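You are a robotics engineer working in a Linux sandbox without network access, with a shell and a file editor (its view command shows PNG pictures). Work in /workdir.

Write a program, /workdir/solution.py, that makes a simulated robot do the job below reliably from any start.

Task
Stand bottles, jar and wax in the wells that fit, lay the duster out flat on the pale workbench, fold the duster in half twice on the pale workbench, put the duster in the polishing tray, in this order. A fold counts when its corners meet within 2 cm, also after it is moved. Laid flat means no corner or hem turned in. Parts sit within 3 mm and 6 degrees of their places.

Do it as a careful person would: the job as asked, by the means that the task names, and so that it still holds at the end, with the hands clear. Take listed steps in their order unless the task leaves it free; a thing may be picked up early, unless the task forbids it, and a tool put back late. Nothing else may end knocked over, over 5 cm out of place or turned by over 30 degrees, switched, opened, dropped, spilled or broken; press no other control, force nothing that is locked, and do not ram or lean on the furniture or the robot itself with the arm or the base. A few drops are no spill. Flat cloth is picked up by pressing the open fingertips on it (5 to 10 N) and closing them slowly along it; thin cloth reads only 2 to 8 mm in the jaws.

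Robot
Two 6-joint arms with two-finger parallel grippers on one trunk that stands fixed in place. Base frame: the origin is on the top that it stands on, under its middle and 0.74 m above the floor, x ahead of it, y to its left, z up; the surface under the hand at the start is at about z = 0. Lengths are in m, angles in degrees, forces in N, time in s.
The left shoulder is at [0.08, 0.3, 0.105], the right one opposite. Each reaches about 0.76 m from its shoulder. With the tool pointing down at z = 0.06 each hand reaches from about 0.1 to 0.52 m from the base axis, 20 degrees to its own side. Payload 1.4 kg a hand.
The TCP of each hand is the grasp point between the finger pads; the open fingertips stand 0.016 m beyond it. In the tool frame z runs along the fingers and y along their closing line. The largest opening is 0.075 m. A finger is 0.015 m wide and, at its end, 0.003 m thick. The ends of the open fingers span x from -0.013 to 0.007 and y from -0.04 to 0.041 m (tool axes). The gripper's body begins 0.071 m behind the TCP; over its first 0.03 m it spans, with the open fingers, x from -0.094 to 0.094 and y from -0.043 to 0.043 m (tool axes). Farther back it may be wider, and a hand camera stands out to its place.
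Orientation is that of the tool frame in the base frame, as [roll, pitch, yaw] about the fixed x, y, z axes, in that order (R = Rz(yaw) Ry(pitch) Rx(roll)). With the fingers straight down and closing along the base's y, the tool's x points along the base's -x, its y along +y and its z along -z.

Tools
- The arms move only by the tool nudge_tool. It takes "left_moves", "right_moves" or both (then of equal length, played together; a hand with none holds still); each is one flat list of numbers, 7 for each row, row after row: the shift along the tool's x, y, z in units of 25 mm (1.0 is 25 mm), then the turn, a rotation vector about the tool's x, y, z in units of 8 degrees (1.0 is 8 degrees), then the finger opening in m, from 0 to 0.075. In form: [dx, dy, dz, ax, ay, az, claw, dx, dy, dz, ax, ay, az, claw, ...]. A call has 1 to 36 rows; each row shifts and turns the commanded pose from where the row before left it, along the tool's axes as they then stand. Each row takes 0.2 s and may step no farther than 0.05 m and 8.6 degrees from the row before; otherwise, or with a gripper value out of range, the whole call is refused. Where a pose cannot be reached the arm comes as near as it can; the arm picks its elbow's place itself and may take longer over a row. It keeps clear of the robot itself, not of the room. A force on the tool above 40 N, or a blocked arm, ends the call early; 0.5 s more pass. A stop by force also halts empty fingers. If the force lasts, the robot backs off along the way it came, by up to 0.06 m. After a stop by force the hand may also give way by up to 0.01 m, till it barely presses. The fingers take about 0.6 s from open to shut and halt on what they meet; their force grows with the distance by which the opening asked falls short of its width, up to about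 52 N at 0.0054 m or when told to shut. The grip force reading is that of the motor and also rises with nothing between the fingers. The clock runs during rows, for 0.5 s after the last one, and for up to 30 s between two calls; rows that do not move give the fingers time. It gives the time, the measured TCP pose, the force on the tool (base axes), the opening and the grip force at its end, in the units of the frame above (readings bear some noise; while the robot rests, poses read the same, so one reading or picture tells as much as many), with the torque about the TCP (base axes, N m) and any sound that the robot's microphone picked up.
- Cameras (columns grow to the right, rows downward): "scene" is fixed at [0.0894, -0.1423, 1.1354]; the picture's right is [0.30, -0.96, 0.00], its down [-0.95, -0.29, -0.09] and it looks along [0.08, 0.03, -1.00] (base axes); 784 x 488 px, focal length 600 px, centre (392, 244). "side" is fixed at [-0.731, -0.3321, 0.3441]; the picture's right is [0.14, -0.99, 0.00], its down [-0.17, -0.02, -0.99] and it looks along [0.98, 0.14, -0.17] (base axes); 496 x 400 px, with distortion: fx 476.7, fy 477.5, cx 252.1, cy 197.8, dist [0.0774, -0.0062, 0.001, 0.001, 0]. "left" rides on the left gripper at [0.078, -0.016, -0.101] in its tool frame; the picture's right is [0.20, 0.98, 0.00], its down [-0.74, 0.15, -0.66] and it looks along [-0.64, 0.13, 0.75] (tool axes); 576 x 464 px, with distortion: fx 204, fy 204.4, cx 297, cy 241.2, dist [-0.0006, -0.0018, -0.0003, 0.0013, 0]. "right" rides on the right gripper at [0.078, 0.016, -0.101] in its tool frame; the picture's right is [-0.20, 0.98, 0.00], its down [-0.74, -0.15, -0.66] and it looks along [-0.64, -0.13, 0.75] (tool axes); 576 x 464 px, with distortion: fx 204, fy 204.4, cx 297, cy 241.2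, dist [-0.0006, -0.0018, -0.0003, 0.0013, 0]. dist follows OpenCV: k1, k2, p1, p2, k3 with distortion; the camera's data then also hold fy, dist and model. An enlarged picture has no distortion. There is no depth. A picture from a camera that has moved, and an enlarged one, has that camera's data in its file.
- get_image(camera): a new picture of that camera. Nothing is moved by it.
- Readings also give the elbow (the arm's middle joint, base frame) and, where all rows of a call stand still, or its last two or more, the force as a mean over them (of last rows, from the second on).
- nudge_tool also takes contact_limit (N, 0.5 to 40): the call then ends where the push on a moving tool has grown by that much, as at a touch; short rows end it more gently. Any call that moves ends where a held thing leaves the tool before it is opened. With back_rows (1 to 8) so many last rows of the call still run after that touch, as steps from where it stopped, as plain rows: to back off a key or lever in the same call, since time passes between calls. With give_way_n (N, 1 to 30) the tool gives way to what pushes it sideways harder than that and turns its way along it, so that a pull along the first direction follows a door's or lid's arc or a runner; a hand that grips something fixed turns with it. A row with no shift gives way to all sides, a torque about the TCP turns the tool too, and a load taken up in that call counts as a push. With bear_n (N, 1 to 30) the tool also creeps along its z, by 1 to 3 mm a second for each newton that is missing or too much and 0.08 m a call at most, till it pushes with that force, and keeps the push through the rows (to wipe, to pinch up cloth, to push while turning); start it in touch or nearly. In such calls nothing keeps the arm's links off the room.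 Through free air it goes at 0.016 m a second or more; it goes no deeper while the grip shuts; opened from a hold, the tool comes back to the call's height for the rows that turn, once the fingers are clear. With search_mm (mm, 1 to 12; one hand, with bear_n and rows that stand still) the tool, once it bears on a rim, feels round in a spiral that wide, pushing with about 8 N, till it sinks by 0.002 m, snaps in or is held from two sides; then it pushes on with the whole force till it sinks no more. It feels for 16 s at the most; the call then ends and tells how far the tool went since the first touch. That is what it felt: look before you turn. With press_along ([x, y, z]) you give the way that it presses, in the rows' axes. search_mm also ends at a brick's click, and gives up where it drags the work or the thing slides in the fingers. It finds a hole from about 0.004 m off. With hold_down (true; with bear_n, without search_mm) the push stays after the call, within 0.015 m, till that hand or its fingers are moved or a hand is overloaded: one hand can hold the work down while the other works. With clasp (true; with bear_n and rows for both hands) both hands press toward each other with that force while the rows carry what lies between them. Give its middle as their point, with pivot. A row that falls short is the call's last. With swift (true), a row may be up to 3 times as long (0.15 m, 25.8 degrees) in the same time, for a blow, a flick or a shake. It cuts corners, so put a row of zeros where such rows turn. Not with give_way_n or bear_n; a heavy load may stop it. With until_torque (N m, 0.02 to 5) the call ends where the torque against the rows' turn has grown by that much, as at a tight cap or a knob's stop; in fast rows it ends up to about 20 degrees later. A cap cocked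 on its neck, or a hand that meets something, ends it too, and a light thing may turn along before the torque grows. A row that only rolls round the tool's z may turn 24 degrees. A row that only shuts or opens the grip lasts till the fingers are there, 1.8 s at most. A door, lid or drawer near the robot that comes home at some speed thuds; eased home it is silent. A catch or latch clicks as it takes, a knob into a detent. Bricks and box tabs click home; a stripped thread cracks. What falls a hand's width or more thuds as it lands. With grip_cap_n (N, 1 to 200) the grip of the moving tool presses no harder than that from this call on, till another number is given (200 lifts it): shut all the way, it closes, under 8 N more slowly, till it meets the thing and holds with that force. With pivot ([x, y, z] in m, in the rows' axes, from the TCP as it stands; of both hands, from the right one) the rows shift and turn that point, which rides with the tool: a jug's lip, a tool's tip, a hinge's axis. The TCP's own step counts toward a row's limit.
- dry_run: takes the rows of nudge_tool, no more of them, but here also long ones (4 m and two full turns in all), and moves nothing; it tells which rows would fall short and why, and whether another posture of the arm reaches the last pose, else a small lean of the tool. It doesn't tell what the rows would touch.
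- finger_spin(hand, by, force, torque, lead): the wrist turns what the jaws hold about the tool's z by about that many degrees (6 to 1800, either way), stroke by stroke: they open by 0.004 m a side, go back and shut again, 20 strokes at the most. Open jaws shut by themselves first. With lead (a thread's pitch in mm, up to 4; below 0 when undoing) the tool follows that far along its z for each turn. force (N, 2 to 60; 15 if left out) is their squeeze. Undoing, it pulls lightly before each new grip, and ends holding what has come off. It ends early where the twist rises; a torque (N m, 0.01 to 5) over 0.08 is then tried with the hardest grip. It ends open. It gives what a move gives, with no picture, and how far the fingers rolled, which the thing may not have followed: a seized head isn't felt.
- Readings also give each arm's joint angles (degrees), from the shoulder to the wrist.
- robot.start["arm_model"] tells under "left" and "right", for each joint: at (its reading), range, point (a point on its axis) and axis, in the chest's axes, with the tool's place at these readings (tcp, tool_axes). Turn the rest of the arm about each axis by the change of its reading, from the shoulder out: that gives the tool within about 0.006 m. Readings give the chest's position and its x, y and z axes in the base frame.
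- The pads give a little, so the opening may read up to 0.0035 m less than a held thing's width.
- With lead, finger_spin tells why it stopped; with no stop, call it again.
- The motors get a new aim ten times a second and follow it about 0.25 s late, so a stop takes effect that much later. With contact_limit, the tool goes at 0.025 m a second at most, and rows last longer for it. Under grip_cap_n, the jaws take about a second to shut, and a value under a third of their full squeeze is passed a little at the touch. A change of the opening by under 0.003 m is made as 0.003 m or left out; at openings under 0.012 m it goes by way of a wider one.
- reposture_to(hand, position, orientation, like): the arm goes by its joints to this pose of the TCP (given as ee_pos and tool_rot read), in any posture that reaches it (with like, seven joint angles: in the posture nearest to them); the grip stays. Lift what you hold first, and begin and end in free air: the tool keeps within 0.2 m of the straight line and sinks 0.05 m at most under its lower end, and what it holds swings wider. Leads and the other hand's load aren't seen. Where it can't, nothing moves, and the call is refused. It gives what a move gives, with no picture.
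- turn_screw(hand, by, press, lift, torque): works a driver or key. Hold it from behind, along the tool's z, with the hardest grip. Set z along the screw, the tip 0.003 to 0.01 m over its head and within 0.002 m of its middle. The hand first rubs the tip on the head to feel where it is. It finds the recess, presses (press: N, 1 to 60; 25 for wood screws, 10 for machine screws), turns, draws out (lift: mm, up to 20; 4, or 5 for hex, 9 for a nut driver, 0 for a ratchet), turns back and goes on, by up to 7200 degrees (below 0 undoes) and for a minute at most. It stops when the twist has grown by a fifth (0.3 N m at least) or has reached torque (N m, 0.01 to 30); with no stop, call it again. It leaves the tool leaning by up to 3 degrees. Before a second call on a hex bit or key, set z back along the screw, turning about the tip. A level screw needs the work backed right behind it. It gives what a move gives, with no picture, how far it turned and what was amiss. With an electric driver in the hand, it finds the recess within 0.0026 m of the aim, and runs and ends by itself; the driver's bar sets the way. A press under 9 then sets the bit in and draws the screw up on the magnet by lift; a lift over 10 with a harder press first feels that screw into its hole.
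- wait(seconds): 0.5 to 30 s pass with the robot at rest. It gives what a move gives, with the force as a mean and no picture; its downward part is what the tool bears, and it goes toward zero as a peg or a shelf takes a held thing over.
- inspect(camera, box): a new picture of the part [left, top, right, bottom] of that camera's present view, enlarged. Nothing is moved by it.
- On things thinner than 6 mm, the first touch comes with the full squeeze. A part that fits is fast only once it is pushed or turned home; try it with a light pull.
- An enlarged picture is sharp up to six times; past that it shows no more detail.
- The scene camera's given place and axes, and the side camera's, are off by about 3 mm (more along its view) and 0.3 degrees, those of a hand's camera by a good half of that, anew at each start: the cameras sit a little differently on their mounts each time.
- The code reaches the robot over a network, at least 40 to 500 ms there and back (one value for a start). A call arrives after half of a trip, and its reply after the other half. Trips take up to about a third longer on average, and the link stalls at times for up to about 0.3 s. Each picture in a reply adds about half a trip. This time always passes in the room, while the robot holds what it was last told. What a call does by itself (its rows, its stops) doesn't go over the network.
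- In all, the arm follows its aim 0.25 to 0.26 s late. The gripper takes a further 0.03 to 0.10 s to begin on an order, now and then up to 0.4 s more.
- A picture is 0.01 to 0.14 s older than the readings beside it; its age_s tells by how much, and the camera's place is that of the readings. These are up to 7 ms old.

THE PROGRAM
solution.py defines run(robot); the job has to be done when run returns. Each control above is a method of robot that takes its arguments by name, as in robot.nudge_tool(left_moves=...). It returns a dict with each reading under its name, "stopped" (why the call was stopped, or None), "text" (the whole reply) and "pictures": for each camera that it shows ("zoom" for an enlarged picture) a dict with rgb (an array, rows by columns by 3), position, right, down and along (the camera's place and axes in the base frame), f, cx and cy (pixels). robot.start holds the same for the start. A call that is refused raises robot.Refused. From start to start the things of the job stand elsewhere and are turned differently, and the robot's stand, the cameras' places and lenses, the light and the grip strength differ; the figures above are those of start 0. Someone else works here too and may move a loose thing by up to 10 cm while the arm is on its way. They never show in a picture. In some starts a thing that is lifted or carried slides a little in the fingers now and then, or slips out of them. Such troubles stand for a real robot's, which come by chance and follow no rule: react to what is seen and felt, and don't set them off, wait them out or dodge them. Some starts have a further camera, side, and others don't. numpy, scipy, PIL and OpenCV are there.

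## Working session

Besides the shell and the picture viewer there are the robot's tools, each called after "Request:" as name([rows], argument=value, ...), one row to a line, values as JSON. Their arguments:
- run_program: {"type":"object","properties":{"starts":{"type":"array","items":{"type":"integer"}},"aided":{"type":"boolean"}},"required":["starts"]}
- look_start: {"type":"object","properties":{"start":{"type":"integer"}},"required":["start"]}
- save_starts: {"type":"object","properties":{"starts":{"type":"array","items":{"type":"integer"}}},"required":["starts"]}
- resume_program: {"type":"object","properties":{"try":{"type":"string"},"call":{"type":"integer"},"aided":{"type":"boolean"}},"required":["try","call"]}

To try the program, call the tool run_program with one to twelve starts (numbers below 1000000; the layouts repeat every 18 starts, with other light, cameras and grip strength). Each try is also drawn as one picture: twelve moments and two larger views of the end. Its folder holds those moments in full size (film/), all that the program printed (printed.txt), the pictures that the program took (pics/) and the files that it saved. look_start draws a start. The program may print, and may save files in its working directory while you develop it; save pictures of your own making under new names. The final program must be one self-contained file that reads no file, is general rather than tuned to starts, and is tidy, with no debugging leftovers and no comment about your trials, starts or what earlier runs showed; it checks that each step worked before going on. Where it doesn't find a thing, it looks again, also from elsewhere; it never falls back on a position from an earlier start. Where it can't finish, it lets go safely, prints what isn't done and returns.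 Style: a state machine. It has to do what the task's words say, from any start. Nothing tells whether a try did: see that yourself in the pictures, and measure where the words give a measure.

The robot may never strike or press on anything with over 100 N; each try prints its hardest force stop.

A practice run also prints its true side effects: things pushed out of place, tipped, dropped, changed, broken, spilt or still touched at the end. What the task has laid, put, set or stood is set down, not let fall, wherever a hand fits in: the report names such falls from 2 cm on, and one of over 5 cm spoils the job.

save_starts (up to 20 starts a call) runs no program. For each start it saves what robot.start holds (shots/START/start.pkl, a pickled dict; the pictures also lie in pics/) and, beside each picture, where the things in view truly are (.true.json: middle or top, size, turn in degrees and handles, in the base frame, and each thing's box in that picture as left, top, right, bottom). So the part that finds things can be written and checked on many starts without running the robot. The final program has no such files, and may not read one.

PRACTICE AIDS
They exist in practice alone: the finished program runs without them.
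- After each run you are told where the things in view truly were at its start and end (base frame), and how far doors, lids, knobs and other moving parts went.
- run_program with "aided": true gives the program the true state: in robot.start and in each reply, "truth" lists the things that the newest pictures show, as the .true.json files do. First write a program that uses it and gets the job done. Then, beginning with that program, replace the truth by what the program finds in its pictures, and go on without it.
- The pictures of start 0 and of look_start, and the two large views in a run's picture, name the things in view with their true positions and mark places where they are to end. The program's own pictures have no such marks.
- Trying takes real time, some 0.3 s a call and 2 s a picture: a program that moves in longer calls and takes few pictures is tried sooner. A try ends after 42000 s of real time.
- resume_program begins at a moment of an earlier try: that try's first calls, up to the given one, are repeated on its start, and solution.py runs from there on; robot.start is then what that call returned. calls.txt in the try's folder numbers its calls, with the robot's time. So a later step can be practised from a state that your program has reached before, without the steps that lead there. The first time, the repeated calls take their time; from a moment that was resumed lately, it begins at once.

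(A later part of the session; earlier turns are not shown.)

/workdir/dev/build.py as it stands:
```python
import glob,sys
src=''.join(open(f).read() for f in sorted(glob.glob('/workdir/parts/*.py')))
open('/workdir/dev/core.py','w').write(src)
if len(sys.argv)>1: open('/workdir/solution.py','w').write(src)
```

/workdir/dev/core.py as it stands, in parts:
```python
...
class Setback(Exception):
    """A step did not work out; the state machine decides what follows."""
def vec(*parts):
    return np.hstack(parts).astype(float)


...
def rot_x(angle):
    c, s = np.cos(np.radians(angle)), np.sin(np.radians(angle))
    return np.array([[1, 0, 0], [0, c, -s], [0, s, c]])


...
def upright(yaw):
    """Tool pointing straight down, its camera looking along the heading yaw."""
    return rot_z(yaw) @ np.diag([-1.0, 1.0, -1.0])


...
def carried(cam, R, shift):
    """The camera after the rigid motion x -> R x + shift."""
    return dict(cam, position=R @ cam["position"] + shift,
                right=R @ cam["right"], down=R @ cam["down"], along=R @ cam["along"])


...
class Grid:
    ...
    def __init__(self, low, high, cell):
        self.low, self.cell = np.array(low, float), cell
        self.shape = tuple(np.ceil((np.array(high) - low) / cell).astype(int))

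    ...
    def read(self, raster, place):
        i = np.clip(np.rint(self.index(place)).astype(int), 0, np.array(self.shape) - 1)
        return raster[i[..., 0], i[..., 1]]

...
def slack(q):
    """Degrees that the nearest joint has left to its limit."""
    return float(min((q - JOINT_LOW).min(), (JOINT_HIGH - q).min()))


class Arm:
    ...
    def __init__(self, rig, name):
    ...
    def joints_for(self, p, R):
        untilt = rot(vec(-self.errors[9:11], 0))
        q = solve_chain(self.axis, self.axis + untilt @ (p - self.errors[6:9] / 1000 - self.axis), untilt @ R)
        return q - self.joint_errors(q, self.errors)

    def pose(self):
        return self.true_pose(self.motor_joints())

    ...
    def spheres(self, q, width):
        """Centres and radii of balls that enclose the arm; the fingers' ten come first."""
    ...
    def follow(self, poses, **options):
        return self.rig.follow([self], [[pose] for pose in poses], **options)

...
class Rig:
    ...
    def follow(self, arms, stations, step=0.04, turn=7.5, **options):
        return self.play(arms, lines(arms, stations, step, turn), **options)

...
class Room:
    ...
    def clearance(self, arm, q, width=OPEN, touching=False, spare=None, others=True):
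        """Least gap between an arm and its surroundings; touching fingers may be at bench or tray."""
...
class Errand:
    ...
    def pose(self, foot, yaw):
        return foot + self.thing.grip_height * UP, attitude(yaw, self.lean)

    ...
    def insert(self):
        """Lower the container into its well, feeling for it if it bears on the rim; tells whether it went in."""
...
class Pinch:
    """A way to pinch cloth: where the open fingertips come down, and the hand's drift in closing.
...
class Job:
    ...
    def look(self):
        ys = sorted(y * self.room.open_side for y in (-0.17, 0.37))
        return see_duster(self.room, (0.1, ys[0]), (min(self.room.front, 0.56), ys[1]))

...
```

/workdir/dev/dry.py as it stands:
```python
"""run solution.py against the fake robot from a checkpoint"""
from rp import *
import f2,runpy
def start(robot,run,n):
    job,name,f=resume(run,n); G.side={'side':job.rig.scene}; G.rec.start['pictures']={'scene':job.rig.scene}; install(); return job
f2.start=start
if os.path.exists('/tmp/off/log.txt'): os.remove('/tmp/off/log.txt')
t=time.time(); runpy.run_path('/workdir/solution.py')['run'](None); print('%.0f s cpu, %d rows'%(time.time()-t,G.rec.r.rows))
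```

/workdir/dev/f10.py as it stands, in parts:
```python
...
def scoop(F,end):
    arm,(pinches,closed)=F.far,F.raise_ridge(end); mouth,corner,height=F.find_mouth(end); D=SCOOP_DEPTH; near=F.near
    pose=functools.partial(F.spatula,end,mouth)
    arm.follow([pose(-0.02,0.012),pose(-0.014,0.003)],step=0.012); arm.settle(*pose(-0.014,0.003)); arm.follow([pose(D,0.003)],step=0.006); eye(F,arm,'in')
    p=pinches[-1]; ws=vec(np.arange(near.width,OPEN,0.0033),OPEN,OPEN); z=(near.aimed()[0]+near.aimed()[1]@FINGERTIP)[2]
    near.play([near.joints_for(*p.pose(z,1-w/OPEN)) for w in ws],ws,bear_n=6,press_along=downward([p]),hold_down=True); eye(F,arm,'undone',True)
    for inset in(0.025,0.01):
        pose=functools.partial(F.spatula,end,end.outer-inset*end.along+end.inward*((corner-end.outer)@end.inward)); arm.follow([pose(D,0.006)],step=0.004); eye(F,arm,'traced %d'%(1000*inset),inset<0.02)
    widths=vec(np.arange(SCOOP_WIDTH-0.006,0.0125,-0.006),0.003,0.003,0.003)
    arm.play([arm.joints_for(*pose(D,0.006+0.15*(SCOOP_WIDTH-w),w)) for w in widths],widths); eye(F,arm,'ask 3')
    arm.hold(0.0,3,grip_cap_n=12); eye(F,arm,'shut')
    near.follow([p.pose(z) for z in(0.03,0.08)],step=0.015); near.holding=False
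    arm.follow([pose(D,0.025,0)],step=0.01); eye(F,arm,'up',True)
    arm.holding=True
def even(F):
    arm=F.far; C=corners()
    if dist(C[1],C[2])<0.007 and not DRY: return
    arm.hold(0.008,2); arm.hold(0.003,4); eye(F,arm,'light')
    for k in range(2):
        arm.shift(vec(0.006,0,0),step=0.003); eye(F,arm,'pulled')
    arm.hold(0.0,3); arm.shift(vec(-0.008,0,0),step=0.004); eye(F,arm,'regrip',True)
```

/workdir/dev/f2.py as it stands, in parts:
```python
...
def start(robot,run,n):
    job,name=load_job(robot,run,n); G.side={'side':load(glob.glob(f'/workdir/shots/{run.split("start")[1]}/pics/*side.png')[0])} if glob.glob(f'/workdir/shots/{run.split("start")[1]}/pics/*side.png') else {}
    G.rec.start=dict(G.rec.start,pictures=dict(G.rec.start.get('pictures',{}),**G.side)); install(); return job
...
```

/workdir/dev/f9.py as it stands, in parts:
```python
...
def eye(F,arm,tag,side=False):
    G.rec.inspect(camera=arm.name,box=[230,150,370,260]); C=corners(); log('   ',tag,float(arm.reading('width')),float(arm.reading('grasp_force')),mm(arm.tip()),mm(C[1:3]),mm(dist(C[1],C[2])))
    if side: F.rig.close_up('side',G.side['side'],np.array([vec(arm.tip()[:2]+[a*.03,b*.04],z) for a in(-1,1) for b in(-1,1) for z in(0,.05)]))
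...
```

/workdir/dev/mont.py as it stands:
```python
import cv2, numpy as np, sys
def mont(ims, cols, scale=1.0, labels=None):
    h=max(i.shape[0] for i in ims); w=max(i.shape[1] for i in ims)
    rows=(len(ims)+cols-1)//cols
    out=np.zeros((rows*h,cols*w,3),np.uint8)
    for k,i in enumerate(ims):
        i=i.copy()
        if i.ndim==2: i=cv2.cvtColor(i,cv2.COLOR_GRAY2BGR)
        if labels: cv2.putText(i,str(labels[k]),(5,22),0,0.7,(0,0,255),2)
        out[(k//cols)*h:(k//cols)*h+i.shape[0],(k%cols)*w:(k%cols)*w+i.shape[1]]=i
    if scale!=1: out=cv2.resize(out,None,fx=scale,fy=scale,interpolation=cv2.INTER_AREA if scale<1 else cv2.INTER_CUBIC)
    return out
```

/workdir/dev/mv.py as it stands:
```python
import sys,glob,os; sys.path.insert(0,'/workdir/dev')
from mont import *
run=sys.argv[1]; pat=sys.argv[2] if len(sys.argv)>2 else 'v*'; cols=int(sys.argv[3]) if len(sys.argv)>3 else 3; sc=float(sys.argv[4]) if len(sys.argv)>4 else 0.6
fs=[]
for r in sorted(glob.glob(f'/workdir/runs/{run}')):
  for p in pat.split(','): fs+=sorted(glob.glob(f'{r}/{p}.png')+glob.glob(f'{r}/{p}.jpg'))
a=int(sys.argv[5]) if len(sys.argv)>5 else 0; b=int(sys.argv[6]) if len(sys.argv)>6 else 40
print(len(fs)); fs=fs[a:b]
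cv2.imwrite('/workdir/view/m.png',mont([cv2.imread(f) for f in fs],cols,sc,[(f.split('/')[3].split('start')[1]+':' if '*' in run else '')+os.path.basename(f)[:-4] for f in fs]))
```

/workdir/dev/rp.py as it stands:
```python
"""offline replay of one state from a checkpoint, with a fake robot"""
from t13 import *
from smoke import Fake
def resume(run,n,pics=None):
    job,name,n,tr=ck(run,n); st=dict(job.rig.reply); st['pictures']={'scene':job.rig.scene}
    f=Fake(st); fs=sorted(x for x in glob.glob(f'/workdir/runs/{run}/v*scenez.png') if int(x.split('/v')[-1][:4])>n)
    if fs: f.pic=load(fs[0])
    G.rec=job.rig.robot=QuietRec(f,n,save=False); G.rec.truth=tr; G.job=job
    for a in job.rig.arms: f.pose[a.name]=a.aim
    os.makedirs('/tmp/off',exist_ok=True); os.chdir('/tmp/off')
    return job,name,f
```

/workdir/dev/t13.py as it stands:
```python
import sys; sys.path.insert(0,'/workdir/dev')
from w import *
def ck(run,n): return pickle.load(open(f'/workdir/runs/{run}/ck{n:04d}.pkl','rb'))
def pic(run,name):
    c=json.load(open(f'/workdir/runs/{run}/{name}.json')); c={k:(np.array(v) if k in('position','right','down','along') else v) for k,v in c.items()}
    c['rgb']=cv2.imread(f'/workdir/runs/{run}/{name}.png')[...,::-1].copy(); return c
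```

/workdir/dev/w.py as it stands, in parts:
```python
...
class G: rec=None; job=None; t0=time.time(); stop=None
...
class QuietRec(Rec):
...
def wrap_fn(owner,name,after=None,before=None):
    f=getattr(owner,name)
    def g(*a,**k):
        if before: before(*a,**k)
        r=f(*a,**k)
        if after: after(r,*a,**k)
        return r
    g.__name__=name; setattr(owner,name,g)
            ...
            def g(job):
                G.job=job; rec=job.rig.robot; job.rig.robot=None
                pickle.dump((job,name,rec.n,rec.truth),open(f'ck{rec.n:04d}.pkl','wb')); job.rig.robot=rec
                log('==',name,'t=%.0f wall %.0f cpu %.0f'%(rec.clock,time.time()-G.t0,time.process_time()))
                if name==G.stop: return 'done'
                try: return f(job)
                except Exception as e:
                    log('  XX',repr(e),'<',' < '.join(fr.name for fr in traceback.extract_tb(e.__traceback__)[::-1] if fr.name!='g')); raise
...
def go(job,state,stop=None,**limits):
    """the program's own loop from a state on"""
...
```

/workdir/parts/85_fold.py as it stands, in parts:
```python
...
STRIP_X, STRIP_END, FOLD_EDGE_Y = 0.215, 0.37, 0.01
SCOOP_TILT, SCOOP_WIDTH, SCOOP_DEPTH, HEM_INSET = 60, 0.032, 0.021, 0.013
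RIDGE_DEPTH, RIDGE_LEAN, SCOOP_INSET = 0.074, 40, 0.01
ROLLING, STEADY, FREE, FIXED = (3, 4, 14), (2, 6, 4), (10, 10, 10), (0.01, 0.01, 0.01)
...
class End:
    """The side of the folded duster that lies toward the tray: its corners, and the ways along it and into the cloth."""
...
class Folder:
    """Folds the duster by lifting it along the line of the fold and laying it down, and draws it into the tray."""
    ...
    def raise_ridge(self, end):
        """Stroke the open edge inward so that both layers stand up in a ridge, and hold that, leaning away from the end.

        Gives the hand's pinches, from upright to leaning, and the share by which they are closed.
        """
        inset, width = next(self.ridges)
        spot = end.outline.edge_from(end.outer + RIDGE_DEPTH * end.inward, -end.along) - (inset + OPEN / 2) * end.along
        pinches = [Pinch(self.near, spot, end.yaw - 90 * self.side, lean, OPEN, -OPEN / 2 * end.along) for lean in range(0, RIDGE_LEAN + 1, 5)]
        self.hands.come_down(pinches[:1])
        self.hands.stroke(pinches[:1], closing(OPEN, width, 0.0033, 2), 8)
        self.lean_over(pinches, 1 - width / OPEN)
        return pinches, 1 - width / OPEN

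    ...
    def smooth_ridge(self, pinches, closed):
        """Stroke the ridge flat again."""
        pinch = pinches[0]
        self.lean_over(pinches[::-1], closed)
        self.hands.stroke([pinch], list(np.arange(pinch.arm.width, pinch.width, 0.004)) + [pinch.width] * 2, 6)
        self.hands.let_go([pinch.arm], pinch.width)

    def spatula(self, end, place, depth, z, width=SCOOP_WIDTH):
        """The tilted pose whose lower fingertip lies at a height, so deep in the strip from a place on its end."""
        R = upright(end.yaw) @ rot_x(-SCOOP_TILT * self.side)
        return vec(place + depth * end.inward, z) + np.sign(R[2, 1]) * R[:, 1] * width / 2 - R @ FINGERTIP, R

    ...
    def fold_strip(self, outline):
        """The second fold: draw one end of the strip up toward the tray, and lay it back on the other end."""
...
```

Request:
resume_program(try="085_start9", call=330, aided=true)

```text
start 9: the program ran to its end; ended at 725 s after 59 calls; force stops 0; side effects: none; picture: runs/115_start9/film.png
truly, at the start (base frame, m): polishing tray middle [0.243, -0.012, 0.014], turned 29.0 degrees; shellac bottle middle [0.284, 0.028, 0.054], turned 29.0 degrees; oil bottle middle [0.244, -0.119, 0.046], turned 29.0 degrees; pumice jar middle [0.323, -0.065, 0.034], turned 29.0 degrees; wax stick middle [0.201, -0.029, 0.044], turned 29.0 degrees; duster middle [0.294, 0.571, 0.017], its own corners [[0.241, 0.458, 0.001], [0.215, 0.587, 0.001], [0.411, 0.645, 0.001], [0.406, 0.59, 0.001]], 27% lying open; pale workbench top [0.16, 0.345, 0.0], turned -90.0 degrees; polishing tray top [0.26, -0.043, 0.006], turned 29.0 degrees
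truly, at the end (base frame, m): polishing tray middle [0.279, -0.295, 0.014], turned 90.0 degrees; shellac bottle middle [0.162, -0.38, 0.054], turned 61.0 degrees; oil bottle middle [0.162, -0.325, 0.046], turned 78.0 degrees; pumice jar middle [0.162, -0.265, 0.034], turned 86.0 degrees; wax stick middle [0.162, -0.205, 0.044], turned 97.0 degrees; duster middle [0.314, -0.024, 0.004], its own corners [[0.434, 0.023, 0.001], [0.303, 0.028, 0.004], [0.336, 0.107, 0.001], [0.432, 0.017, 0.006]], 31% lying open; pale workbench top [0.16, 0.345, 0.0], turned -90.0 degrees; polishing tray top [0.315, -0.295, 0.006], turned 90.0 degrees; yellow plug middle [0.385, 0.753, 0.007], turned 90.0 degrees; yellow plug middle [0.385, 0.807, 0.007], turned 90.0 degrees
```

```bash
cd /workdir; cut -c1-200 runs/115_start9/log.txt; python3 dev/mv.py 115_start9 'v*right*,v*side*,o*' 7 0.5
```

```text
330 == fold_again t=629 wall 4 cpu 0
333 see [[374,205,1],[373,-152,1],[374,-155,4],[374,199,6]] 0.51 top 0.006 share 0.50 [177,354,175,354] stray 3 whole 1 [357, 360, 7, 4, 351, 354]
333 push [('[291,25]', '[-9,152]', -90, 0)]
341 == fold_again t=653 wall 57 cpu 1
343 see [[369,348,1],[368,-5,1],[369,-7,5],[369,342,6]] 0.53 top 0.007 share 0.49 [353,176,350,175] stray 4 whole 1 [353, 355, 7, 4, 347, 349]
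351   hem [0.0022, 0.0198] ['[209,26,10]', '[282,-220,202]'] [[365,341,1],[342,-16,1],[345,-21,2],[365,334,6]] [357, 362, 8, 5, 350, 355]
351 near ['yaw   0 roll   0 lean  20', 'yaw   0 roll   0 lean  20', 'yaw   0 roll   0 lean  20', 'yaw   0 roll   0 lean  18', 'yaw   0 roll  -2 lean  11', 'yaw   0 roll  -6 lean   9']
355     ramp [0.0022, 0.0378] [282,-45,53] [[359,323,1],[325,-32,1],[336,-35,18],[359,316,6]] 20
360     in [0.0022, 0.0378] [261,30,19] [[357,322,1],[299,-14,1],[319,-9,34],[357,315,6]] 39
363     traced [0.0022, 0.0378] [333,31,21] [[357,322,1],[345,7,19],[336,46,38],[357,315,6]] 44
366     traced [0.0022, 0.0378] [354,32,22] [[357,322,1],[343,-6,25],[333,33,47],[357,315,6]] 46
367 corner off [-35,17]
369     there 0.0378 0.0 [328,43,23] [[316,7,25],[307,8,64]] 40
371     ask 3 0.0026 3.9 [330,34,13] [[306,4,28],[308,-9,52]] 27
374     up [0.0022, 0.0022] [330,33,23] [[357,322,1],[306,3,39],[309,-4,65],[357,315,6]] 27
377   raised [0.0019, 0.0022] ['[212,-170,154]', '[362,-177,160]'] [[433,18,1],[329,-188,187],[332,-190,217],[432,12,6]] [296, 316, 7, 30, 288, 308]
380   trailing [373,70] 0.0 expected [373,70] [[433,18,1],[329,-188,187],[332,-190,217],[432,12,6]]
382   low [0.0019, 0.0026] ['[212,14,26]', '[362,12,34]'] [[433,19,1],[333,5,64],[337,15,93],[432,12,6]] [119, 133, 8, 30, 114, 128]
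384   laid [0.0019, 0.0026] ['[213,36,11]', '[362,42,13]'] [[434,23,1],[336,34,45],[341,43,72],[433,17,6]] [107, 118, 7, 28, 105, 116]
386   released [0.0195, 0.0189] ['[209,97,54]', '[364,105,53]'] [[434,23,1],[303,28,4],[336,107,1],[432,17,6]] [131, 129, 8, 85, 129, 131]
386 == bring_tray t=718 wall 311 cpu 4
386 end
389 see [[434,23,1],[303,28,4],[336,107,1],[432,17,6]] 0.31 top 0.022 share 0.30 [173,184,229,260] stray 94 whole 1 [131, 129, 8, 85, 129, 131]
21
```

View /workdir/view/m.png

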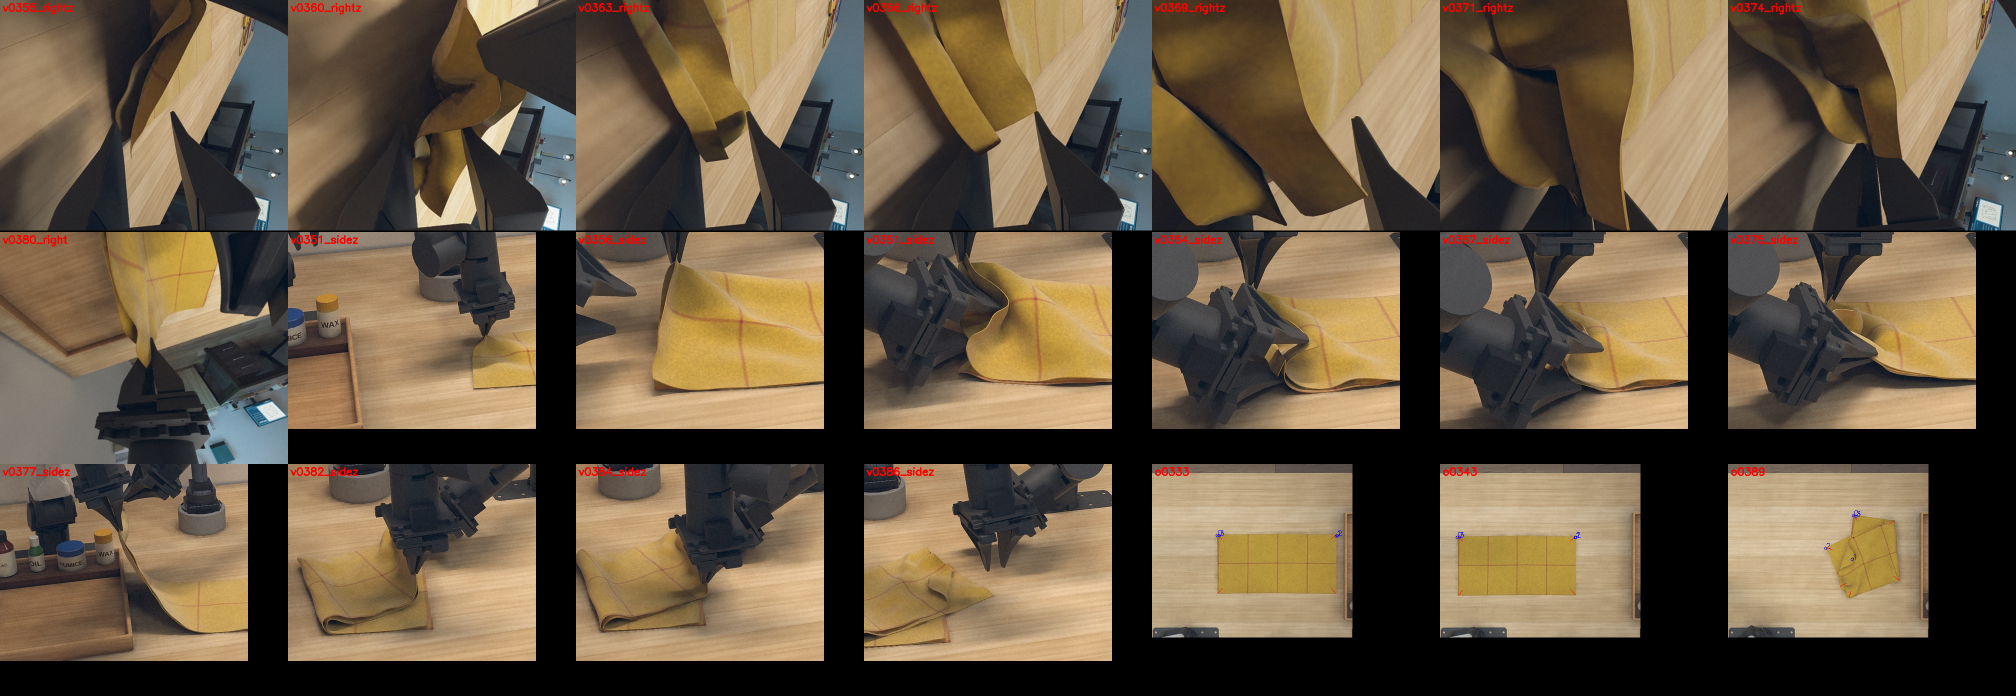

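```bash
cd /workdir; cat > /tmp/g2.py <<'EOF'
from rp import *
import f2
job,name,f=resume('085_start9',330); F=job.folder; F.__init__(job.hands); room=F.room
near,far=F.near,F.far; outer=vec(0.37,0)
def show(depth,lean,tilt,W,D=0.021):
    out=[]
    for inset,closed in((0.052,22/75),(0.052,0),(0.025,0),(0.012,0)):
        R=upright(0)@rot_x(-tilt); p=vec(outer+[-inset,D],0.003)+np.sign(R[2,1])*R[:,1]*W/2-R@FINGERTIP
        qf=far.joints_for(p,R)
        P=Pinch(near,outer+[-0.014-OPEN/2,depth],-90,lean,OPEN,vec(-OPEN/2,0)); qn=near.joints_for(*P.pose(0.004,closed))
        (a,ra),(b,rb)=near.spheres(qn,OPEN*(1-closed)),far.spheres(qf,W); g=np.linalg.norm(a[:,None]-b,axis=2)-ra[:,None]-rb; i,j=np.unravel_index(g.argmin(),g.shape)
        out.append('%3d(%2d,%2d)'%(1000*g.min(),i,j))
    return ' '.join(out)+' s%3d c%3d'%(min(slack(qf),slack(qn)),1000*room.clearance(near,qn,OPEN,touching=True,others=False))
for depth in(0.074,0.066,0.058):
    for lean in(30,40,50):
        for W in(0.032,0.026): print(depth,lean,W,show(depth,lean,60,W))
EOF
dev/py /tmp/g2.py
```

```text
0.074 30 0.032  24( 9, 7)  24( 9, 7)  25( 9, 7)  23( 7, 1) s 31 c 36
0.074 30 0.026  30( 9, 7)  30( 9, 7)  30( 7, 3)  29( 7, 1) s 31 c 36
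0.074 40 0.032  36( 3, 1)  40( 9, 7)  34( 3, 1)  32( 3, 1) s 31 c 20
0.074 40 0.026  38( 3, 1)  46( 9, 7)  37( 3, 1)  35( 3, 1) s 31 c 20
0.074 50 0.032  40( 3, 1)  50( 2, 1)  39( 3, 1)  37( 3, 1) s 31 c -5
0.074 50 0.026  43( 3, 1)  52( 2, 1)  41( 3, 1)  39( 3, 1) s 31 c -5
0.066 30 0.032  18( 9, 7)  18( 9, 7)  19( 7, 3)  17( 7, 3) s 31 c 36
0.066 30 0.026  24( 9, 7)  24( 9, 7)  23( 7, 3)  22( 3, 1) s 31 c 36
0.066 40 0.032  28( 3, 1)  34( 9, 7)  27( 3, 1)  24( 3, 1) s 31 c 20
0.066 40 0.026  31( 3, 1)  39( 9, 7)  29( 3, 1)  27( 3, 1) s 31 c 20
0.066 50 0.032  33( 3, 1)  44( 2, 1)  31( 3, 1)  29( 3, 1) s 31 c -5
0.066 50 0.026  35( 3, 1)  46( 2, 1)  33( 3, 1)  31( 3, 1) s 31 c -5
0.058 30 0.032  13( 9, 7)  13( 9, 7)  12( 7, 3)  10( 7, 3) s 31 c 36
0.058 30 0.026  18( 7, 3)  19( 9, 7)  16( 7, 3)  14( 3, 1) s 31 c 36
0.058 40 0.032  21( 3, 1)  27( 9, 7)  19( 3, 1)  16( 3, 1) s 31 c 20
0.058 40 0.026  24( 3, 1)  33( 9, 7)  22( 3, 1)  19( 3, 1) s 31 c 20
0.058 50 0.032  26( 3, 1)  38( 2, 1)  24( 3, 1)  21( 3, 1) s 31 c -5
0.058 50 0.026  28( 3, 1)  40( 2, 1)  26( 3, 1)  23( 3, 1) s 31 c -5
```

```bash
cd /workdir; python3 - <<'EOF'
s=open('parts/85_fold.py').read()
s=s.replace("SCOOP_TILT, SCOOP_WIDTH, SCOOP_DEPTH, HEM_INSET = 60, 0.032,","SCOOP_TILT, SCOOP_WIDTH, SCOOP_DEPTH, HEM_INSET = 60, 0.029,").replace("RIDGE_DEPTH, RIDGE_LEAN, SCOOP_INSET = 0.074, 40,","RIDGE_DEPTH, RIDGE_LEAN, SCOOP_INSET = 0.067, 44,")
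s=s.replace("for lean in range(0, RIDGE_LEAN + 1, 5)]","for lean in np.linspace(0, RIDGE_LEAN, 9)]")
open('parts/85_fold.py','w').write(s)
s=open('dev/f10.py').read()
s=s.replace("    pose=functools.partial(F.spatula,end,mouth)\n","""    pose=functools.partial(F.spatula,end,mouth)
    if height<0.006:
        arm.follow([F.spatula(end,end.outer,-0.12,0.06)]); F.smooth_ridge(pinches,closed); raise Setback('flat')
""")
open('dev/f10.py','w').write(s)
EOF
python3 dev/build.py
cat > solution.py <<'EOF'
import sys; sys.path.insert(0,'/workdir/dev')
import f2,os
from f10 import *
def run(robot):
    job=f2.start(robot,'085_start9',330); job.folder.__init__(job.hands); F=job.folder; Folder.scoop=scoop
    wrap_fn(Folder,'grip_hem',after=lambda r,F,p:even(F))
    if DRY:
        G.rec.r.pic=carried(G.rec.r.pic,np.eye(3),vec(-0.005,0.153,0)); End.tunnel=lambda e,cam:(e.outer-0.05*e.along,e.outer,0.012); core.hand_picture=lambda rig,arm: G.rec.r.pic
        return F.fold_strip(job.look())
    go(job,'fold_again',stop='bring_tray',fold_again=4,park_tray=0,spread_duster=0); job.look()
EOF
dev/py dev/dry.py 2>&1 | tail -5
```

```text
5 s cpu, 354 rows
```

Request:
resume_program(try="085_start9", call=330, aided=true)

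```text
start 9: the program ran to its end; ended at 831 s after 122 calls; force stops 0; side effects: none; picture: runs/116_start9/film.png
truly, at the start (base frame, m): polishing tray middle [0.243, -0.012, 0.014], turned 29.0 degrees; shellac bottle middle [0.284, 0.028, 0.054], turned 29.0 degrees; oil bottle middle [0.244, -0.119, 0.046], turned 29.0 degrees; pumice jar middle [0.323, -0.065, 0.034], turned 29.0 degrees; wax stick middle [0.201, -0.029, 0.044], turned 29.0 degrees; duster middle [0.294, 0.571, 0.017], its own corners [[0.241, 0.458, 0.001], [0.215, 0.587, 0.001], [0.411, 0.645, 0.001], [0.406, 0.59, 0.001]], 27% lying open; pale workbench top [0.16, 0.345, 0.0], turned -90.0 degrees; polishing tray top [0.26, -0.043, 0.006], turned 29.0 degrees
truly, at the end (base frame, m): polishing tray middle [0.279, -0.295, 0.014], turned 90.0 degrees; shellac bottle middle [0.162, -0.38, 0.054], turned 61.0 degrees; oil bottle middle [0.162, -0.325, 0.046], turned 78.0 degrees; pumice jar middle [0.162, -0.265, 0.034], turned 86.0 degrees; wax stick middle [0.162, -0.205, 0.044], turned 97.0 degrees; duster middle [0.261, 0.124, 0.001], its own corners [[0.316, 0.313, 0.001], [0.373, -0.032, 0.001], [0.371, -0.037, 0.003], [0.316, 0.307, 0.006]], 52% lying open; pale workbench top [0.16, 0.345, 0.0], turned -90.0 degrees; polishing tray top [0.315, -0.295, 0.006], turned 90.0 degrees
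```

```bash
cd /workdir; cut -c1-200 runs/116_start9/log.txt; python3 dev/mv.py 116_start9 'v*right*,v*side*,o*' 7 0.5
```

```text
330 == fold_again t=629 wall 4 cpu 0
333 see [[374,205,1],[373,-152,1],[374,-155,4],[374,199,6]] 0.51 top 0.006 share 0.50 [177,354,175,354] stray 3 whole 1 [357, 360, 7, 4, 351, 354]
333 push [('[291,25]', '[-9,152]', -90, 0)]
340 == fold_again t=652 wall 51 cpu 1
342 see [[371,348,1],[367,-5,1],[368,-8,4],[371,342,6]] 0.53 top 0.006 share 0.49 [175,351,176,351] stray 4 whole 1 [353, 356, 7, 4, 347, 350]
353   tunnel [313,-17] corner [358,-17] h 15 outer [372,-5] [[374,341,1],[352,-13,1],[354,-15,3],[373,335,5]]
359     in 0.0288 0.0 [312,11,15] [[345,-10,1],[350,-16,1]] 8
361     undone 0.0288 0.1 [312,11,15] [[350,-15,1],[359,-19,2]] 10
364     traced 25 0.0288 0.0 [348,12,18] [[361,-8,20],[368,-11,33]] 15
366     traced 10 0.0288 0.1 [363,12,18] [[364,-11,18],[365,-16,28]] 11
369     ask 3 0.0026 2.1 [362,6,11] [[363,-11,22],[363,-18,28]] 9
371     shut 0.0022 11.3 [362,6,11] [[363,-11,22],[363,-18,27]] 9
374     up 0.0022 11.9 [361,5,23] [[362,-12,34],[362,-19,39]] 9
390   XX Setback('a pinch took no cloth') < clamp < grip_hem < fold_strip < fold_again
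392 == fold_again t=731 wall 359 cpu 3
395 see [[348,320,1],[372,-30,1],[369,-34,5],[349,314,6]] 0.51 top 0.008 share 0.49 [355,176,347,176] stray 6 whole 1 [350, 354, 7, 6, 344, 348]
395 push [('[275,137]', '[-5,29]', -90, 0)]
402 == fold_again t=750 wall 393 cpu 3
404 see [[343,343,1],[365,-9,1],[362,-13,4],[343,336,6]] 0.51 top 0.007 share 0.49 [352,175,350,176] stray 4 whole 1 [352, 356, 8, 5, 345, 349]
413   tunnel [313,-25] corner [354,-22] h 15 outer [369,-9] [[344,336,1],[349,-18,1],[350,-21,2],[344,330,5]]
417     in 0.0304 0.1 [310,2,14] [[344,-15,1],[350,-19,3]] 7
419     undone 0.0304 0.0 [310,2,14] [[355,-21,1],[355,-25,4]] 5
422     traced 25 0.0304 0.1 [345,5,16] [[366,-17,15],[364,-22,23]] 10
424     traced 10 0.0304 0.0 [359,7,15] [[366,-17,15],[364,-21,24]] 10
427     ask 3 0.0026 5.4 [359,0,8] [[364,-17,19],[364,-21,23]] 6
429     shut 0.0022 11.3 [359,0,8] [[364,-17,19],[364,-21,23]] 6
432     up 0.0022 11.4 [359,-1,21] [[364,-18,32],[364,-22,35]] 5
447   XX Setback('a pinch took no cloth') < clamp < grip_hem < fold_strip < fold_again
449 limit fold_again
449 end
452 see [[316,313,1],[373,-32,1],[371,-37,3],[316,307,6]] 0.52 top 0.008 share 0.49 [353,175,348,176] stray 6 whole 1 [349, 354, 7, 5, 343, 348]
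27
```

View /workdir/view/m.png

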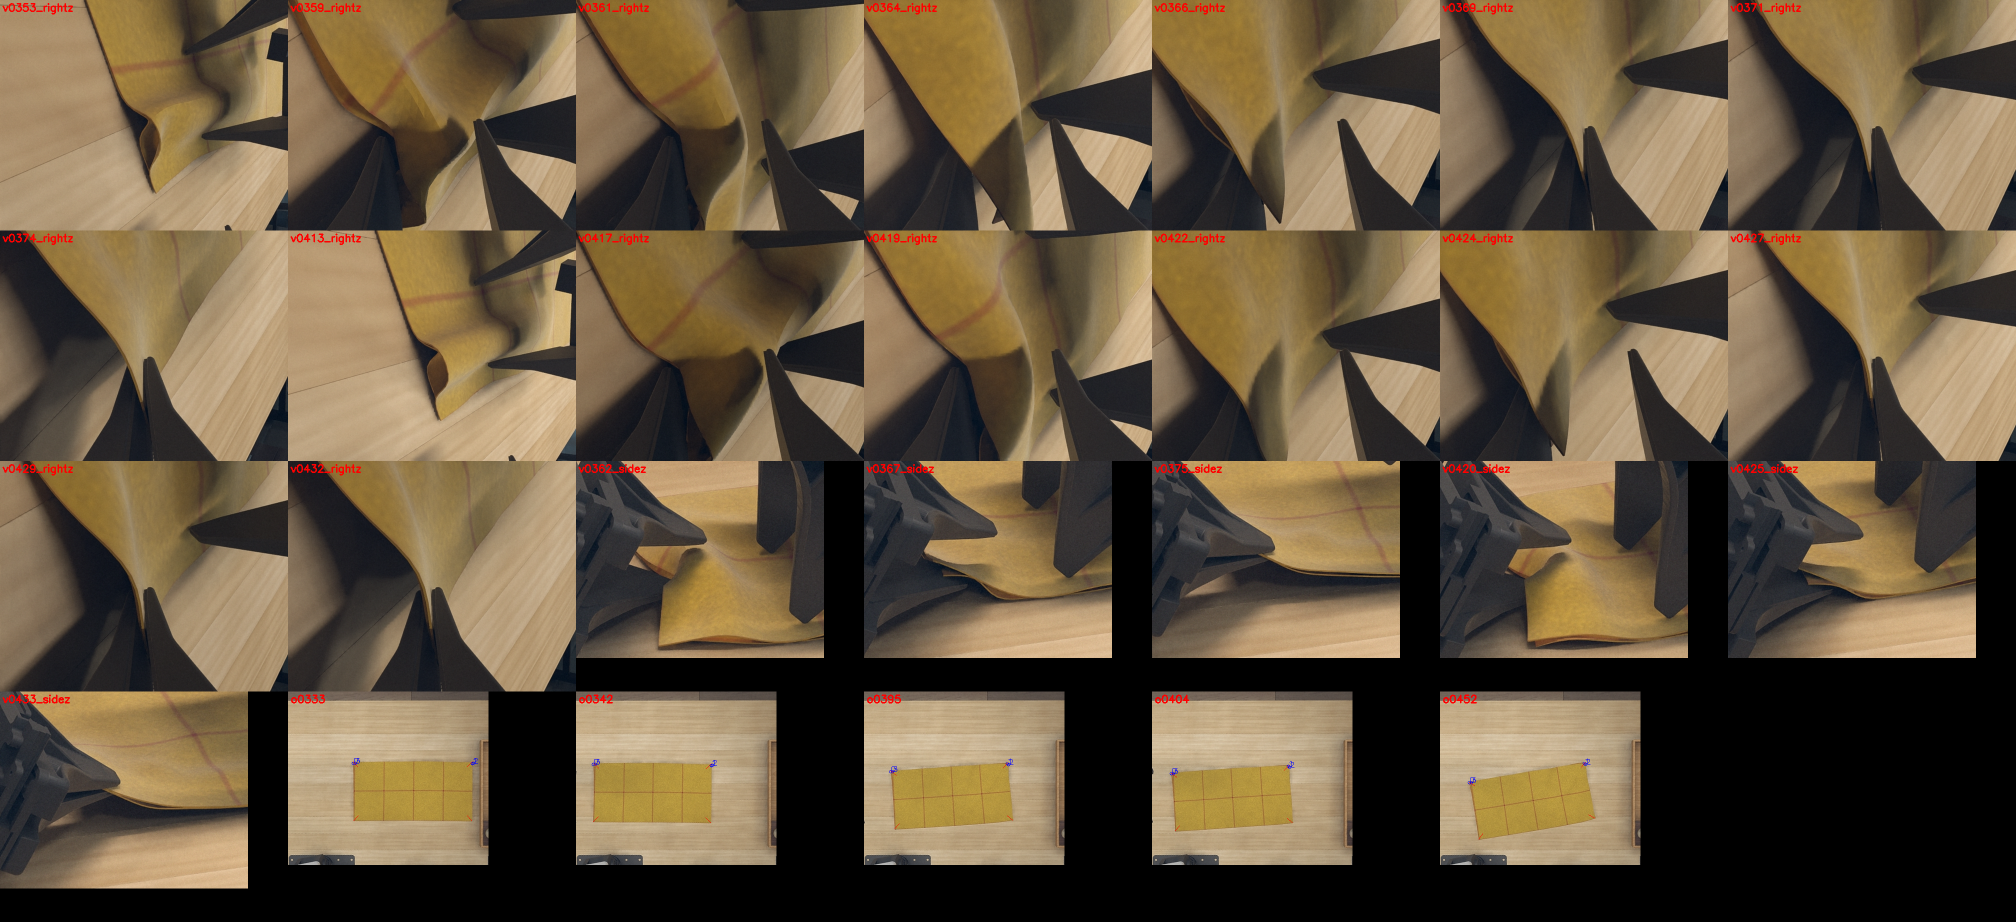

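```bash
cd /workdir; cp -r parts parts_old13; cat dev/ed.py; sed -n 1,246p parts/40_room.py
```

```text
import re
def sub(f,a,b,n=1):
    p='/workdir/parts/'+f; t=open(p).read(); assert t.count(a)>=1,(f,a); assert n==0 or t.count(a)==n,(f,a,t.count(a)); open(p,'w').write(t.replace(a,b))
def between(f,a,b,new):
    p='/workdir/parts/'+f; t=open(p).read(); i=t.index(a); j=t.index(b,i+1) if b else len(t); open(p,'w').write(t[:i]+new+t[j:])
# ------------------------------------------------------------------- the room

RAISED = [(-35, 75, 60), (-10, 70, 70), (-25, 105, 70), (-10, 35, 65), (20, 45, 70), (-25, 55, 65)]
BACK_LIMIT, FRONT_LIMIT, SIDE_LIMIT, CLUTTER_TOP, OVERHEAD = -0.17, 0.72, 0.43, 0.28, 0.9


def yellower_than_wood(rgb, bench):
    """How much yellower each cell is than the wood among the bench's cells: cloth is more so, grey things are less."""
    yellow, wood = tints(rgb, 0.7)[2], 0.3
    for window in (0.2, 0.1):
        wood = np.median(np.append(yellow[bench & (abs(yellow - wood) < window)], wood))
    return yellow - wood


def prism_gap(level_gap, z, top):
    return np.hypot(level_gap, np.maximum(z - top, 0))


def ball_gap(ours, theirs):
    return float((np.linalg.norm(ours[0][:, None] - theirs[0], axis=2) - ours[1][:, None] - theirs[1]).min())


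class Room:
    """What the arms must keep clear of, and the ways round it."""

    def __init__(self, rig, tray):
        self.rig, self.tray = rig, tray
        self.grid = Grid([-0.25, -1.0], [0.8, 1.0], 0.005)
        self.bare, self.overseen = np.zeros((2, *self.grid.shape), bool)
        self.clutter_gap = np.ones(self.grid.shape)
        self.front, self.open_side = FRONT_LIMIT, 0

    def survey(self, cam):
        """Note what a picture shows of the bench: its bare parts, its front edge and the clutter at its sides."""
        rgb, seen = self.grid.picture(cam)
        x, y = np.moveaxis(self.grid.places(), -1, 0)
        seen &= np.hypot(x - cam["position"][0], y - cam["position"][1]) < 2.2 * cam["position"][2]
        bench = seen & (self.bare if self.bare.any() else x < 0.45)
        if bench.sum() < 1000:
            return
        bare = ndimage.binary_opening(seen & (yellower_than_wood(rgb, bench) > -0.085), iterations=2)
        overhead = cam["position"][2] > OVERHEAD
        self.overseen |= seen & overhead
        self.bare |= bare & (overhead | ~self.overseen | (abs(y) > SIDE_LIMIT))
        shares = self.bare[:, abs(y[0]) < SIDE_LIMIT].mean(1)
        self.front = float(x[(x[:, 0] > 0.4) & (shares < 0.3) | (x[:, 0] > FRONT_LIMIT), 0][0]) - 0.012
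        clutter = ~self.bare & (abs(y) > SIDE_LIMIT + 0.07) & (x < self.front - 0.03)
        self.clutter_gap = ndimage.distance_transform_edt(~ndimage.binary_opening(clutter)) * self.grid.cell

    def clearance(self, arm, q, width=OPEN, touching=False, spare=None, others=True):
        """Least gap between an arm and its surroundings; touching fingers may be at bench or tray."""
        centres, radii = arm.spheres(q, width)
        x, y, z = centres.T
        low = np.minimum(z, prism_gap(self.tray.gap(centres), z, RIM_TOP))
        low[:4] += touching
        gaps = [low, x - BACK_LIMIT, FRONT_LIMIT - x, np.hypot(x, y) - 0.045,
                prism_gap(self.grid.read(self.clutter_gap, centres), z, CLUTTER_TOP)]
        gaps += [SIDE_LIMIT - side * y for side in (1, -1) if side != self.open_side]
        gaps += [prism_gap(np.maximum(np.hypot(x - t.foot[0], y - t.foot[1]) - t.radius, 0), z, t.foot[2] + t.height)
                 for t in self.tray.containers if t.foot is not None and t is not spare]
        for other in self.rig.arms:
            mount = prism_gap(np.maximum(np.hypot(x - other.axis[0], y - other.axis[1]) - 0.05, 0), z, 0.14)
            plate = np.linalg.norm(np.maximum(abs(centres[:, :2] - other.axis[:2]) - [0.04, 0.1], 0), axis=1)
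            gaps += [np.minimum(mount, prism_gap(plate, z, 0.02)) + (np.arange(len(z)) > 19)]
            if others and other is not arm:
                theirs, sizes = other.resting_spheres()
                gaps.append((np.linalg.norm(centres[:, None] - theirs, axis=2) - sizes).min(1) - 0.02)
        wrist_ahead = (chain(arm.axis, q)[2][3] - arm.axis)[:2] @ toward(q[0])
        return float(min((np.min(gaps, 0) - radii).min(), wrist_ahead - 0.005))

    def route(self, arm, goal, margin):
        """A joint path to the goal that keeps its distance, by way of raised postures if need be."""
        if not arm.fell_short:
            arm.aim = arm.motor_pose()
        start = arm.motor_joints(arm.aim)
        margin = min(margin, *(self.clearance(arm, q, arm.width) - 0.004 for q in (start, goal)))
        leaving, arriving = ([vec(q[0], *posture, 0, q[5]) for posture in RAISED] for q in (start, goal))
        ahead = [vec(bearing, *posture, 0, 0) for bearing in (-20 * arm.side, 0) for posture in RAISED]
        ways = [[]] + [[q] for q in leaving + arriving + ahead] + [[a, b] for a in leaving for b in arriving]
        ways += [[a, b, c] for a, c in zip(leaving, arriving) for b in ahead]
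        ways += [[arm.joints_for(*arm.raised(0.06)), *way] for way in ways[:25]]
        legs = {}

        def leg(a, b):
            key = a.tobytes() + b.tobytes()
            if key not in legs:
                path = arm.sweep(a, b)
                legs[key] = path if all(self.clearance(arm, q, arm.width) >= margin for q in path) else None
            return legs[key]

        for stops in sorted(([start, *way, goal] for way in ways), key=lambda s: abs(np.diff(s, axis=0))[:, :5].sum()):
            if all(leg(a, b) for a, b in zip(stops, stops[1:])):
                return [q for a, b in zip(stops, stops[1:]) for q in leg(a, b)]
        return None

    def travel(self, arm, goal, width=None):
        self.make_way(arm, [goal])
        path = self.route(arm, goal, 0.02 if arm.calibrated else 0.04)
        if path is None:
            raise Setback(f"no free way for the {arm.name} arm")
        if arm.play(path, width):
            raise Setback(f"the {arm.name} arm met something on its way")

    def make_way(self, arm, path, gap=0.05):
        """Send the other arm off if it stands near a path of this one."""
        other = self.rig.other(arm)
        taken = [np.concatenate(part) for part in zip(*(arm.spheres(q, OPEN) for q in path))]
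        if ball_gap(taken, other.resting_spheres()) < gap and not other.holding:
            self.stand_aside(other, lambda q: max(gap + 0.03 - ball_gap(taken, other.spheres(q, OPEN)), 0))

    def hidden(self, arm, q, points):
        """Which points the arm hides from the scene camera."""
        centres, radii = arm.spheres(q, arm.width)
        eye = self.rig.scene["position"]
        rays = (points - eye) / np.linalg.norm(points - eye, axis=1, keepdims=True)
        return (np.linalg.norm(np.cross(rays[:, None], centres - eye), axis=2) < radii + 0.02).any(1)

    def clear_view(self, points):
        """Take the arms out of the scene camera's view of the points; one that is hemmed in waits for the other."""
        waiting = sorted(self.rig.arms, key=lambda arm: arm.tip()[2])
        for arm in waiting:
            if self.hidden(arm, arm.motor_joints(arm.aim), points).any() or arm.tip()[2] < 0.15:
                if not self.stand_aside(arm, lambda q: self.hidden(arm, q, points).mean()) and len(waiting) == 2:
                    self.make_way(arm, [arm.motor_joints()], 0.1)
                    waiting.append(arm)

    def stand_aside(self, arm, cost):
        """Raise an arm to the posture of least cost that it can get to; tells whether there was one."""
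        now = arm.motor_joints(arm.aim)
        spots = [vec(arm.side * bearing, *posture, 0, 0) for bearing in range(-50, 111, 10) for posture in RAISED]
        spots = [q for q in spots if self.clearance(arm, q) > 0.03 and arm.side * arm.true_pose(q)[0][1] > 0.12]
        for q in sorted(spots, key=lambda q: cost(q) + abs(q - now).sum() / 20000)[:15]:
            path = self.route(arm, q, 0.02 if arm.calibrated else 0.04)
            if abs(q - now).max() < 1 or (path and not arm.play(path)):
                return True
        return False

    def arm_mask(self, cam):
        """Where the arms show in a picture of the scene camera."""
        mask = np.zeros(cam["rgb"].shape[:2], np.uint8)
        for arm in self.rig.arms:
            centres, radii = arm.resting_spheres()
            sizes = cam["f"] * (radii + 0.012) / ((centres - cam["position"]) @ cam["along"])
            for pixel, size in zip(project(cam, centres), sizes):
                cv2.circle(mask, tuple(int(v) for v in pixel), int(size), 1, -1)
        return mask


# ---------------------------------------------------------------- calibration

def hand_camera_at(arm, q):
    """The hand camera as it would stand at joint angles q."""
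    p, R = arm.true_pose(q)
    return carried(arm.camera, R, p)


def hand_picture(rig, arm):
    arm.hold()
    return arm.true_camera(rig.picture(arm.name), arm.motor_joints())


def hand_close_up(rig, arm, points):
    """An enlarged picture of the points by a hand's camera."""
    arm.hold()
    q = arm.motor_joints()
    return arm.true_camera(rig.close_up(arm.name, hand_camera_at(arm, q), points, 12), q)


def in_hand_view(cam, points):
    """Which points show in a hand picture beside and above the fingers."""
    pixels = project(cam, points)
    size = np.array(cam["rgb"].shape[1::-1])
    u, v = (pixels / size).T
    return in_picture(cam, pixels, 10) & ((v < 0.46) | ((abs(u - 0.5) > 0.27) & (v < 0.62)))


def look_at(room, arm, points):
    """A picture of the points by a hand camera, from where it sees most of them and steeply."""
    random, views = np.random.default_rng(0), []
    for q in random.uniform([-110, -40, 30, 0, -70, -100], [110, 50, 120, 78, 70, 100], (3000, 6)):
        cam = hand_camera_at(arm, q)
        steepness = unit(cam["position"] - points.mean(0))[2]
        views.append((in_hand_view(cam, points).mean() + 0.5 * steepness, q))
    for _, q in sorted(views, key=lambda view: -view[0]):
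        if arm.true_pose(q)[0][2] > 0.15 and room.clearance(arm, q, others=False) > 0.04:
            room.make_way(arm, [q])
            if room.route(arm, q, 0.02):
                room.travel(arm, q, OPEN)
                cam = hand_picture(room.rig, arm)
                room.survey(cam)
                return cam
    raise Setback(f"the {arm.name} hand has nowhere to look from")


def tray_views(room, arm, count):
    """Postures, as unlike each other as can be, from which the hand camera sees the tray well."""
    tray, random = room.tray, np.random.default_rng(0)
    wells = np.array([tray.well(thing) for thing in tray.containers])
    views = []
    for _ in range(6000):
        p = vec(random.uniform(0.1, 0.55), arm.side * random.uniform(-0.12, 0.38), random.uniform(0.11, 0.22))
        bearing = arm.bearing(p)
        R = leaning(bearing + random.uniform(-110, 110), random.uniform(0, 40), bearing + random.uniform(-50, 50))
        q = arm.joints_for(p, R)
        if slack(q) < 4:
            continue
        cam = hand_camera_at(arm, q)
        if (in_hand_view(cam, wells).sum() >= 3 and in_hand_view(cam, tray.outline()).sum() >= 2
                and dist(cam["position"], vec(tray.middle, 0)) < 0.42 and room.clearance(arm, q, others=False) > 0.045):
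            views.append((dist(cam["position"], wells.mean(0)), q))
    views = [q for _, q in sorted(views, key=lambda v: v[0])[:max(len(views) // 2, 3 * count)]]
    chosen = views[:1]
    while len(chosen) < min(count, len(views)):
        chosen.append(max(views, key=lambda q: min(dist(q, other) for other in chosen)))
    order = chosen[:1]
    while len(order) < len(chosen):
        order.append(min((q for q in chosen if not any(q is o for o in order)), key=lambda q: dist(q, order[-1])))
    return order


def sight_tray(room, arm):
    """Locate the hand camera by the tray, and learn from that."""
    cam, q = room.rig.picture(arm.name), arm.motor_joints()
    unsure = len(arm.sightings) < 3
    spread = vec([12] * 3, [3] * 3) if unsure else vec([5] * 3, [1.2] * 3)
    seen, covariance, agreement = room.tray.locate_camera(arm.true_camera(cam, q), arm.pose()[0] + 0.1 * UP,
                                                          spread, unsure)
    if agreement > 0.5:
        arm.learn(cam, q, seen, covariance)
        room.survey(seen)


def calibrate(room, arm):
    """Show the tray to the hand camera from several postures and fit the arm's errors."""
    arm.sightings, arm.errors = [], 0 * arm.errors
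    for q in tray_views(room, arm, 9):
        room.make_way(arm, [q])
        if room.route(arm, q, 0.04):
            room.travel(arm, q, OPEN)
            arm.hold()
            sight_tray(room, arm)
    misfit = abs(arm.misfit(arm.errors))[len(arm.errors):]
    if len(arm.sightings) < 5 or np.median(misfit) > 1.5:
        raise Setback(f"the {arm.name} arm could not be calibrated")
    arm.calibrated = True
```

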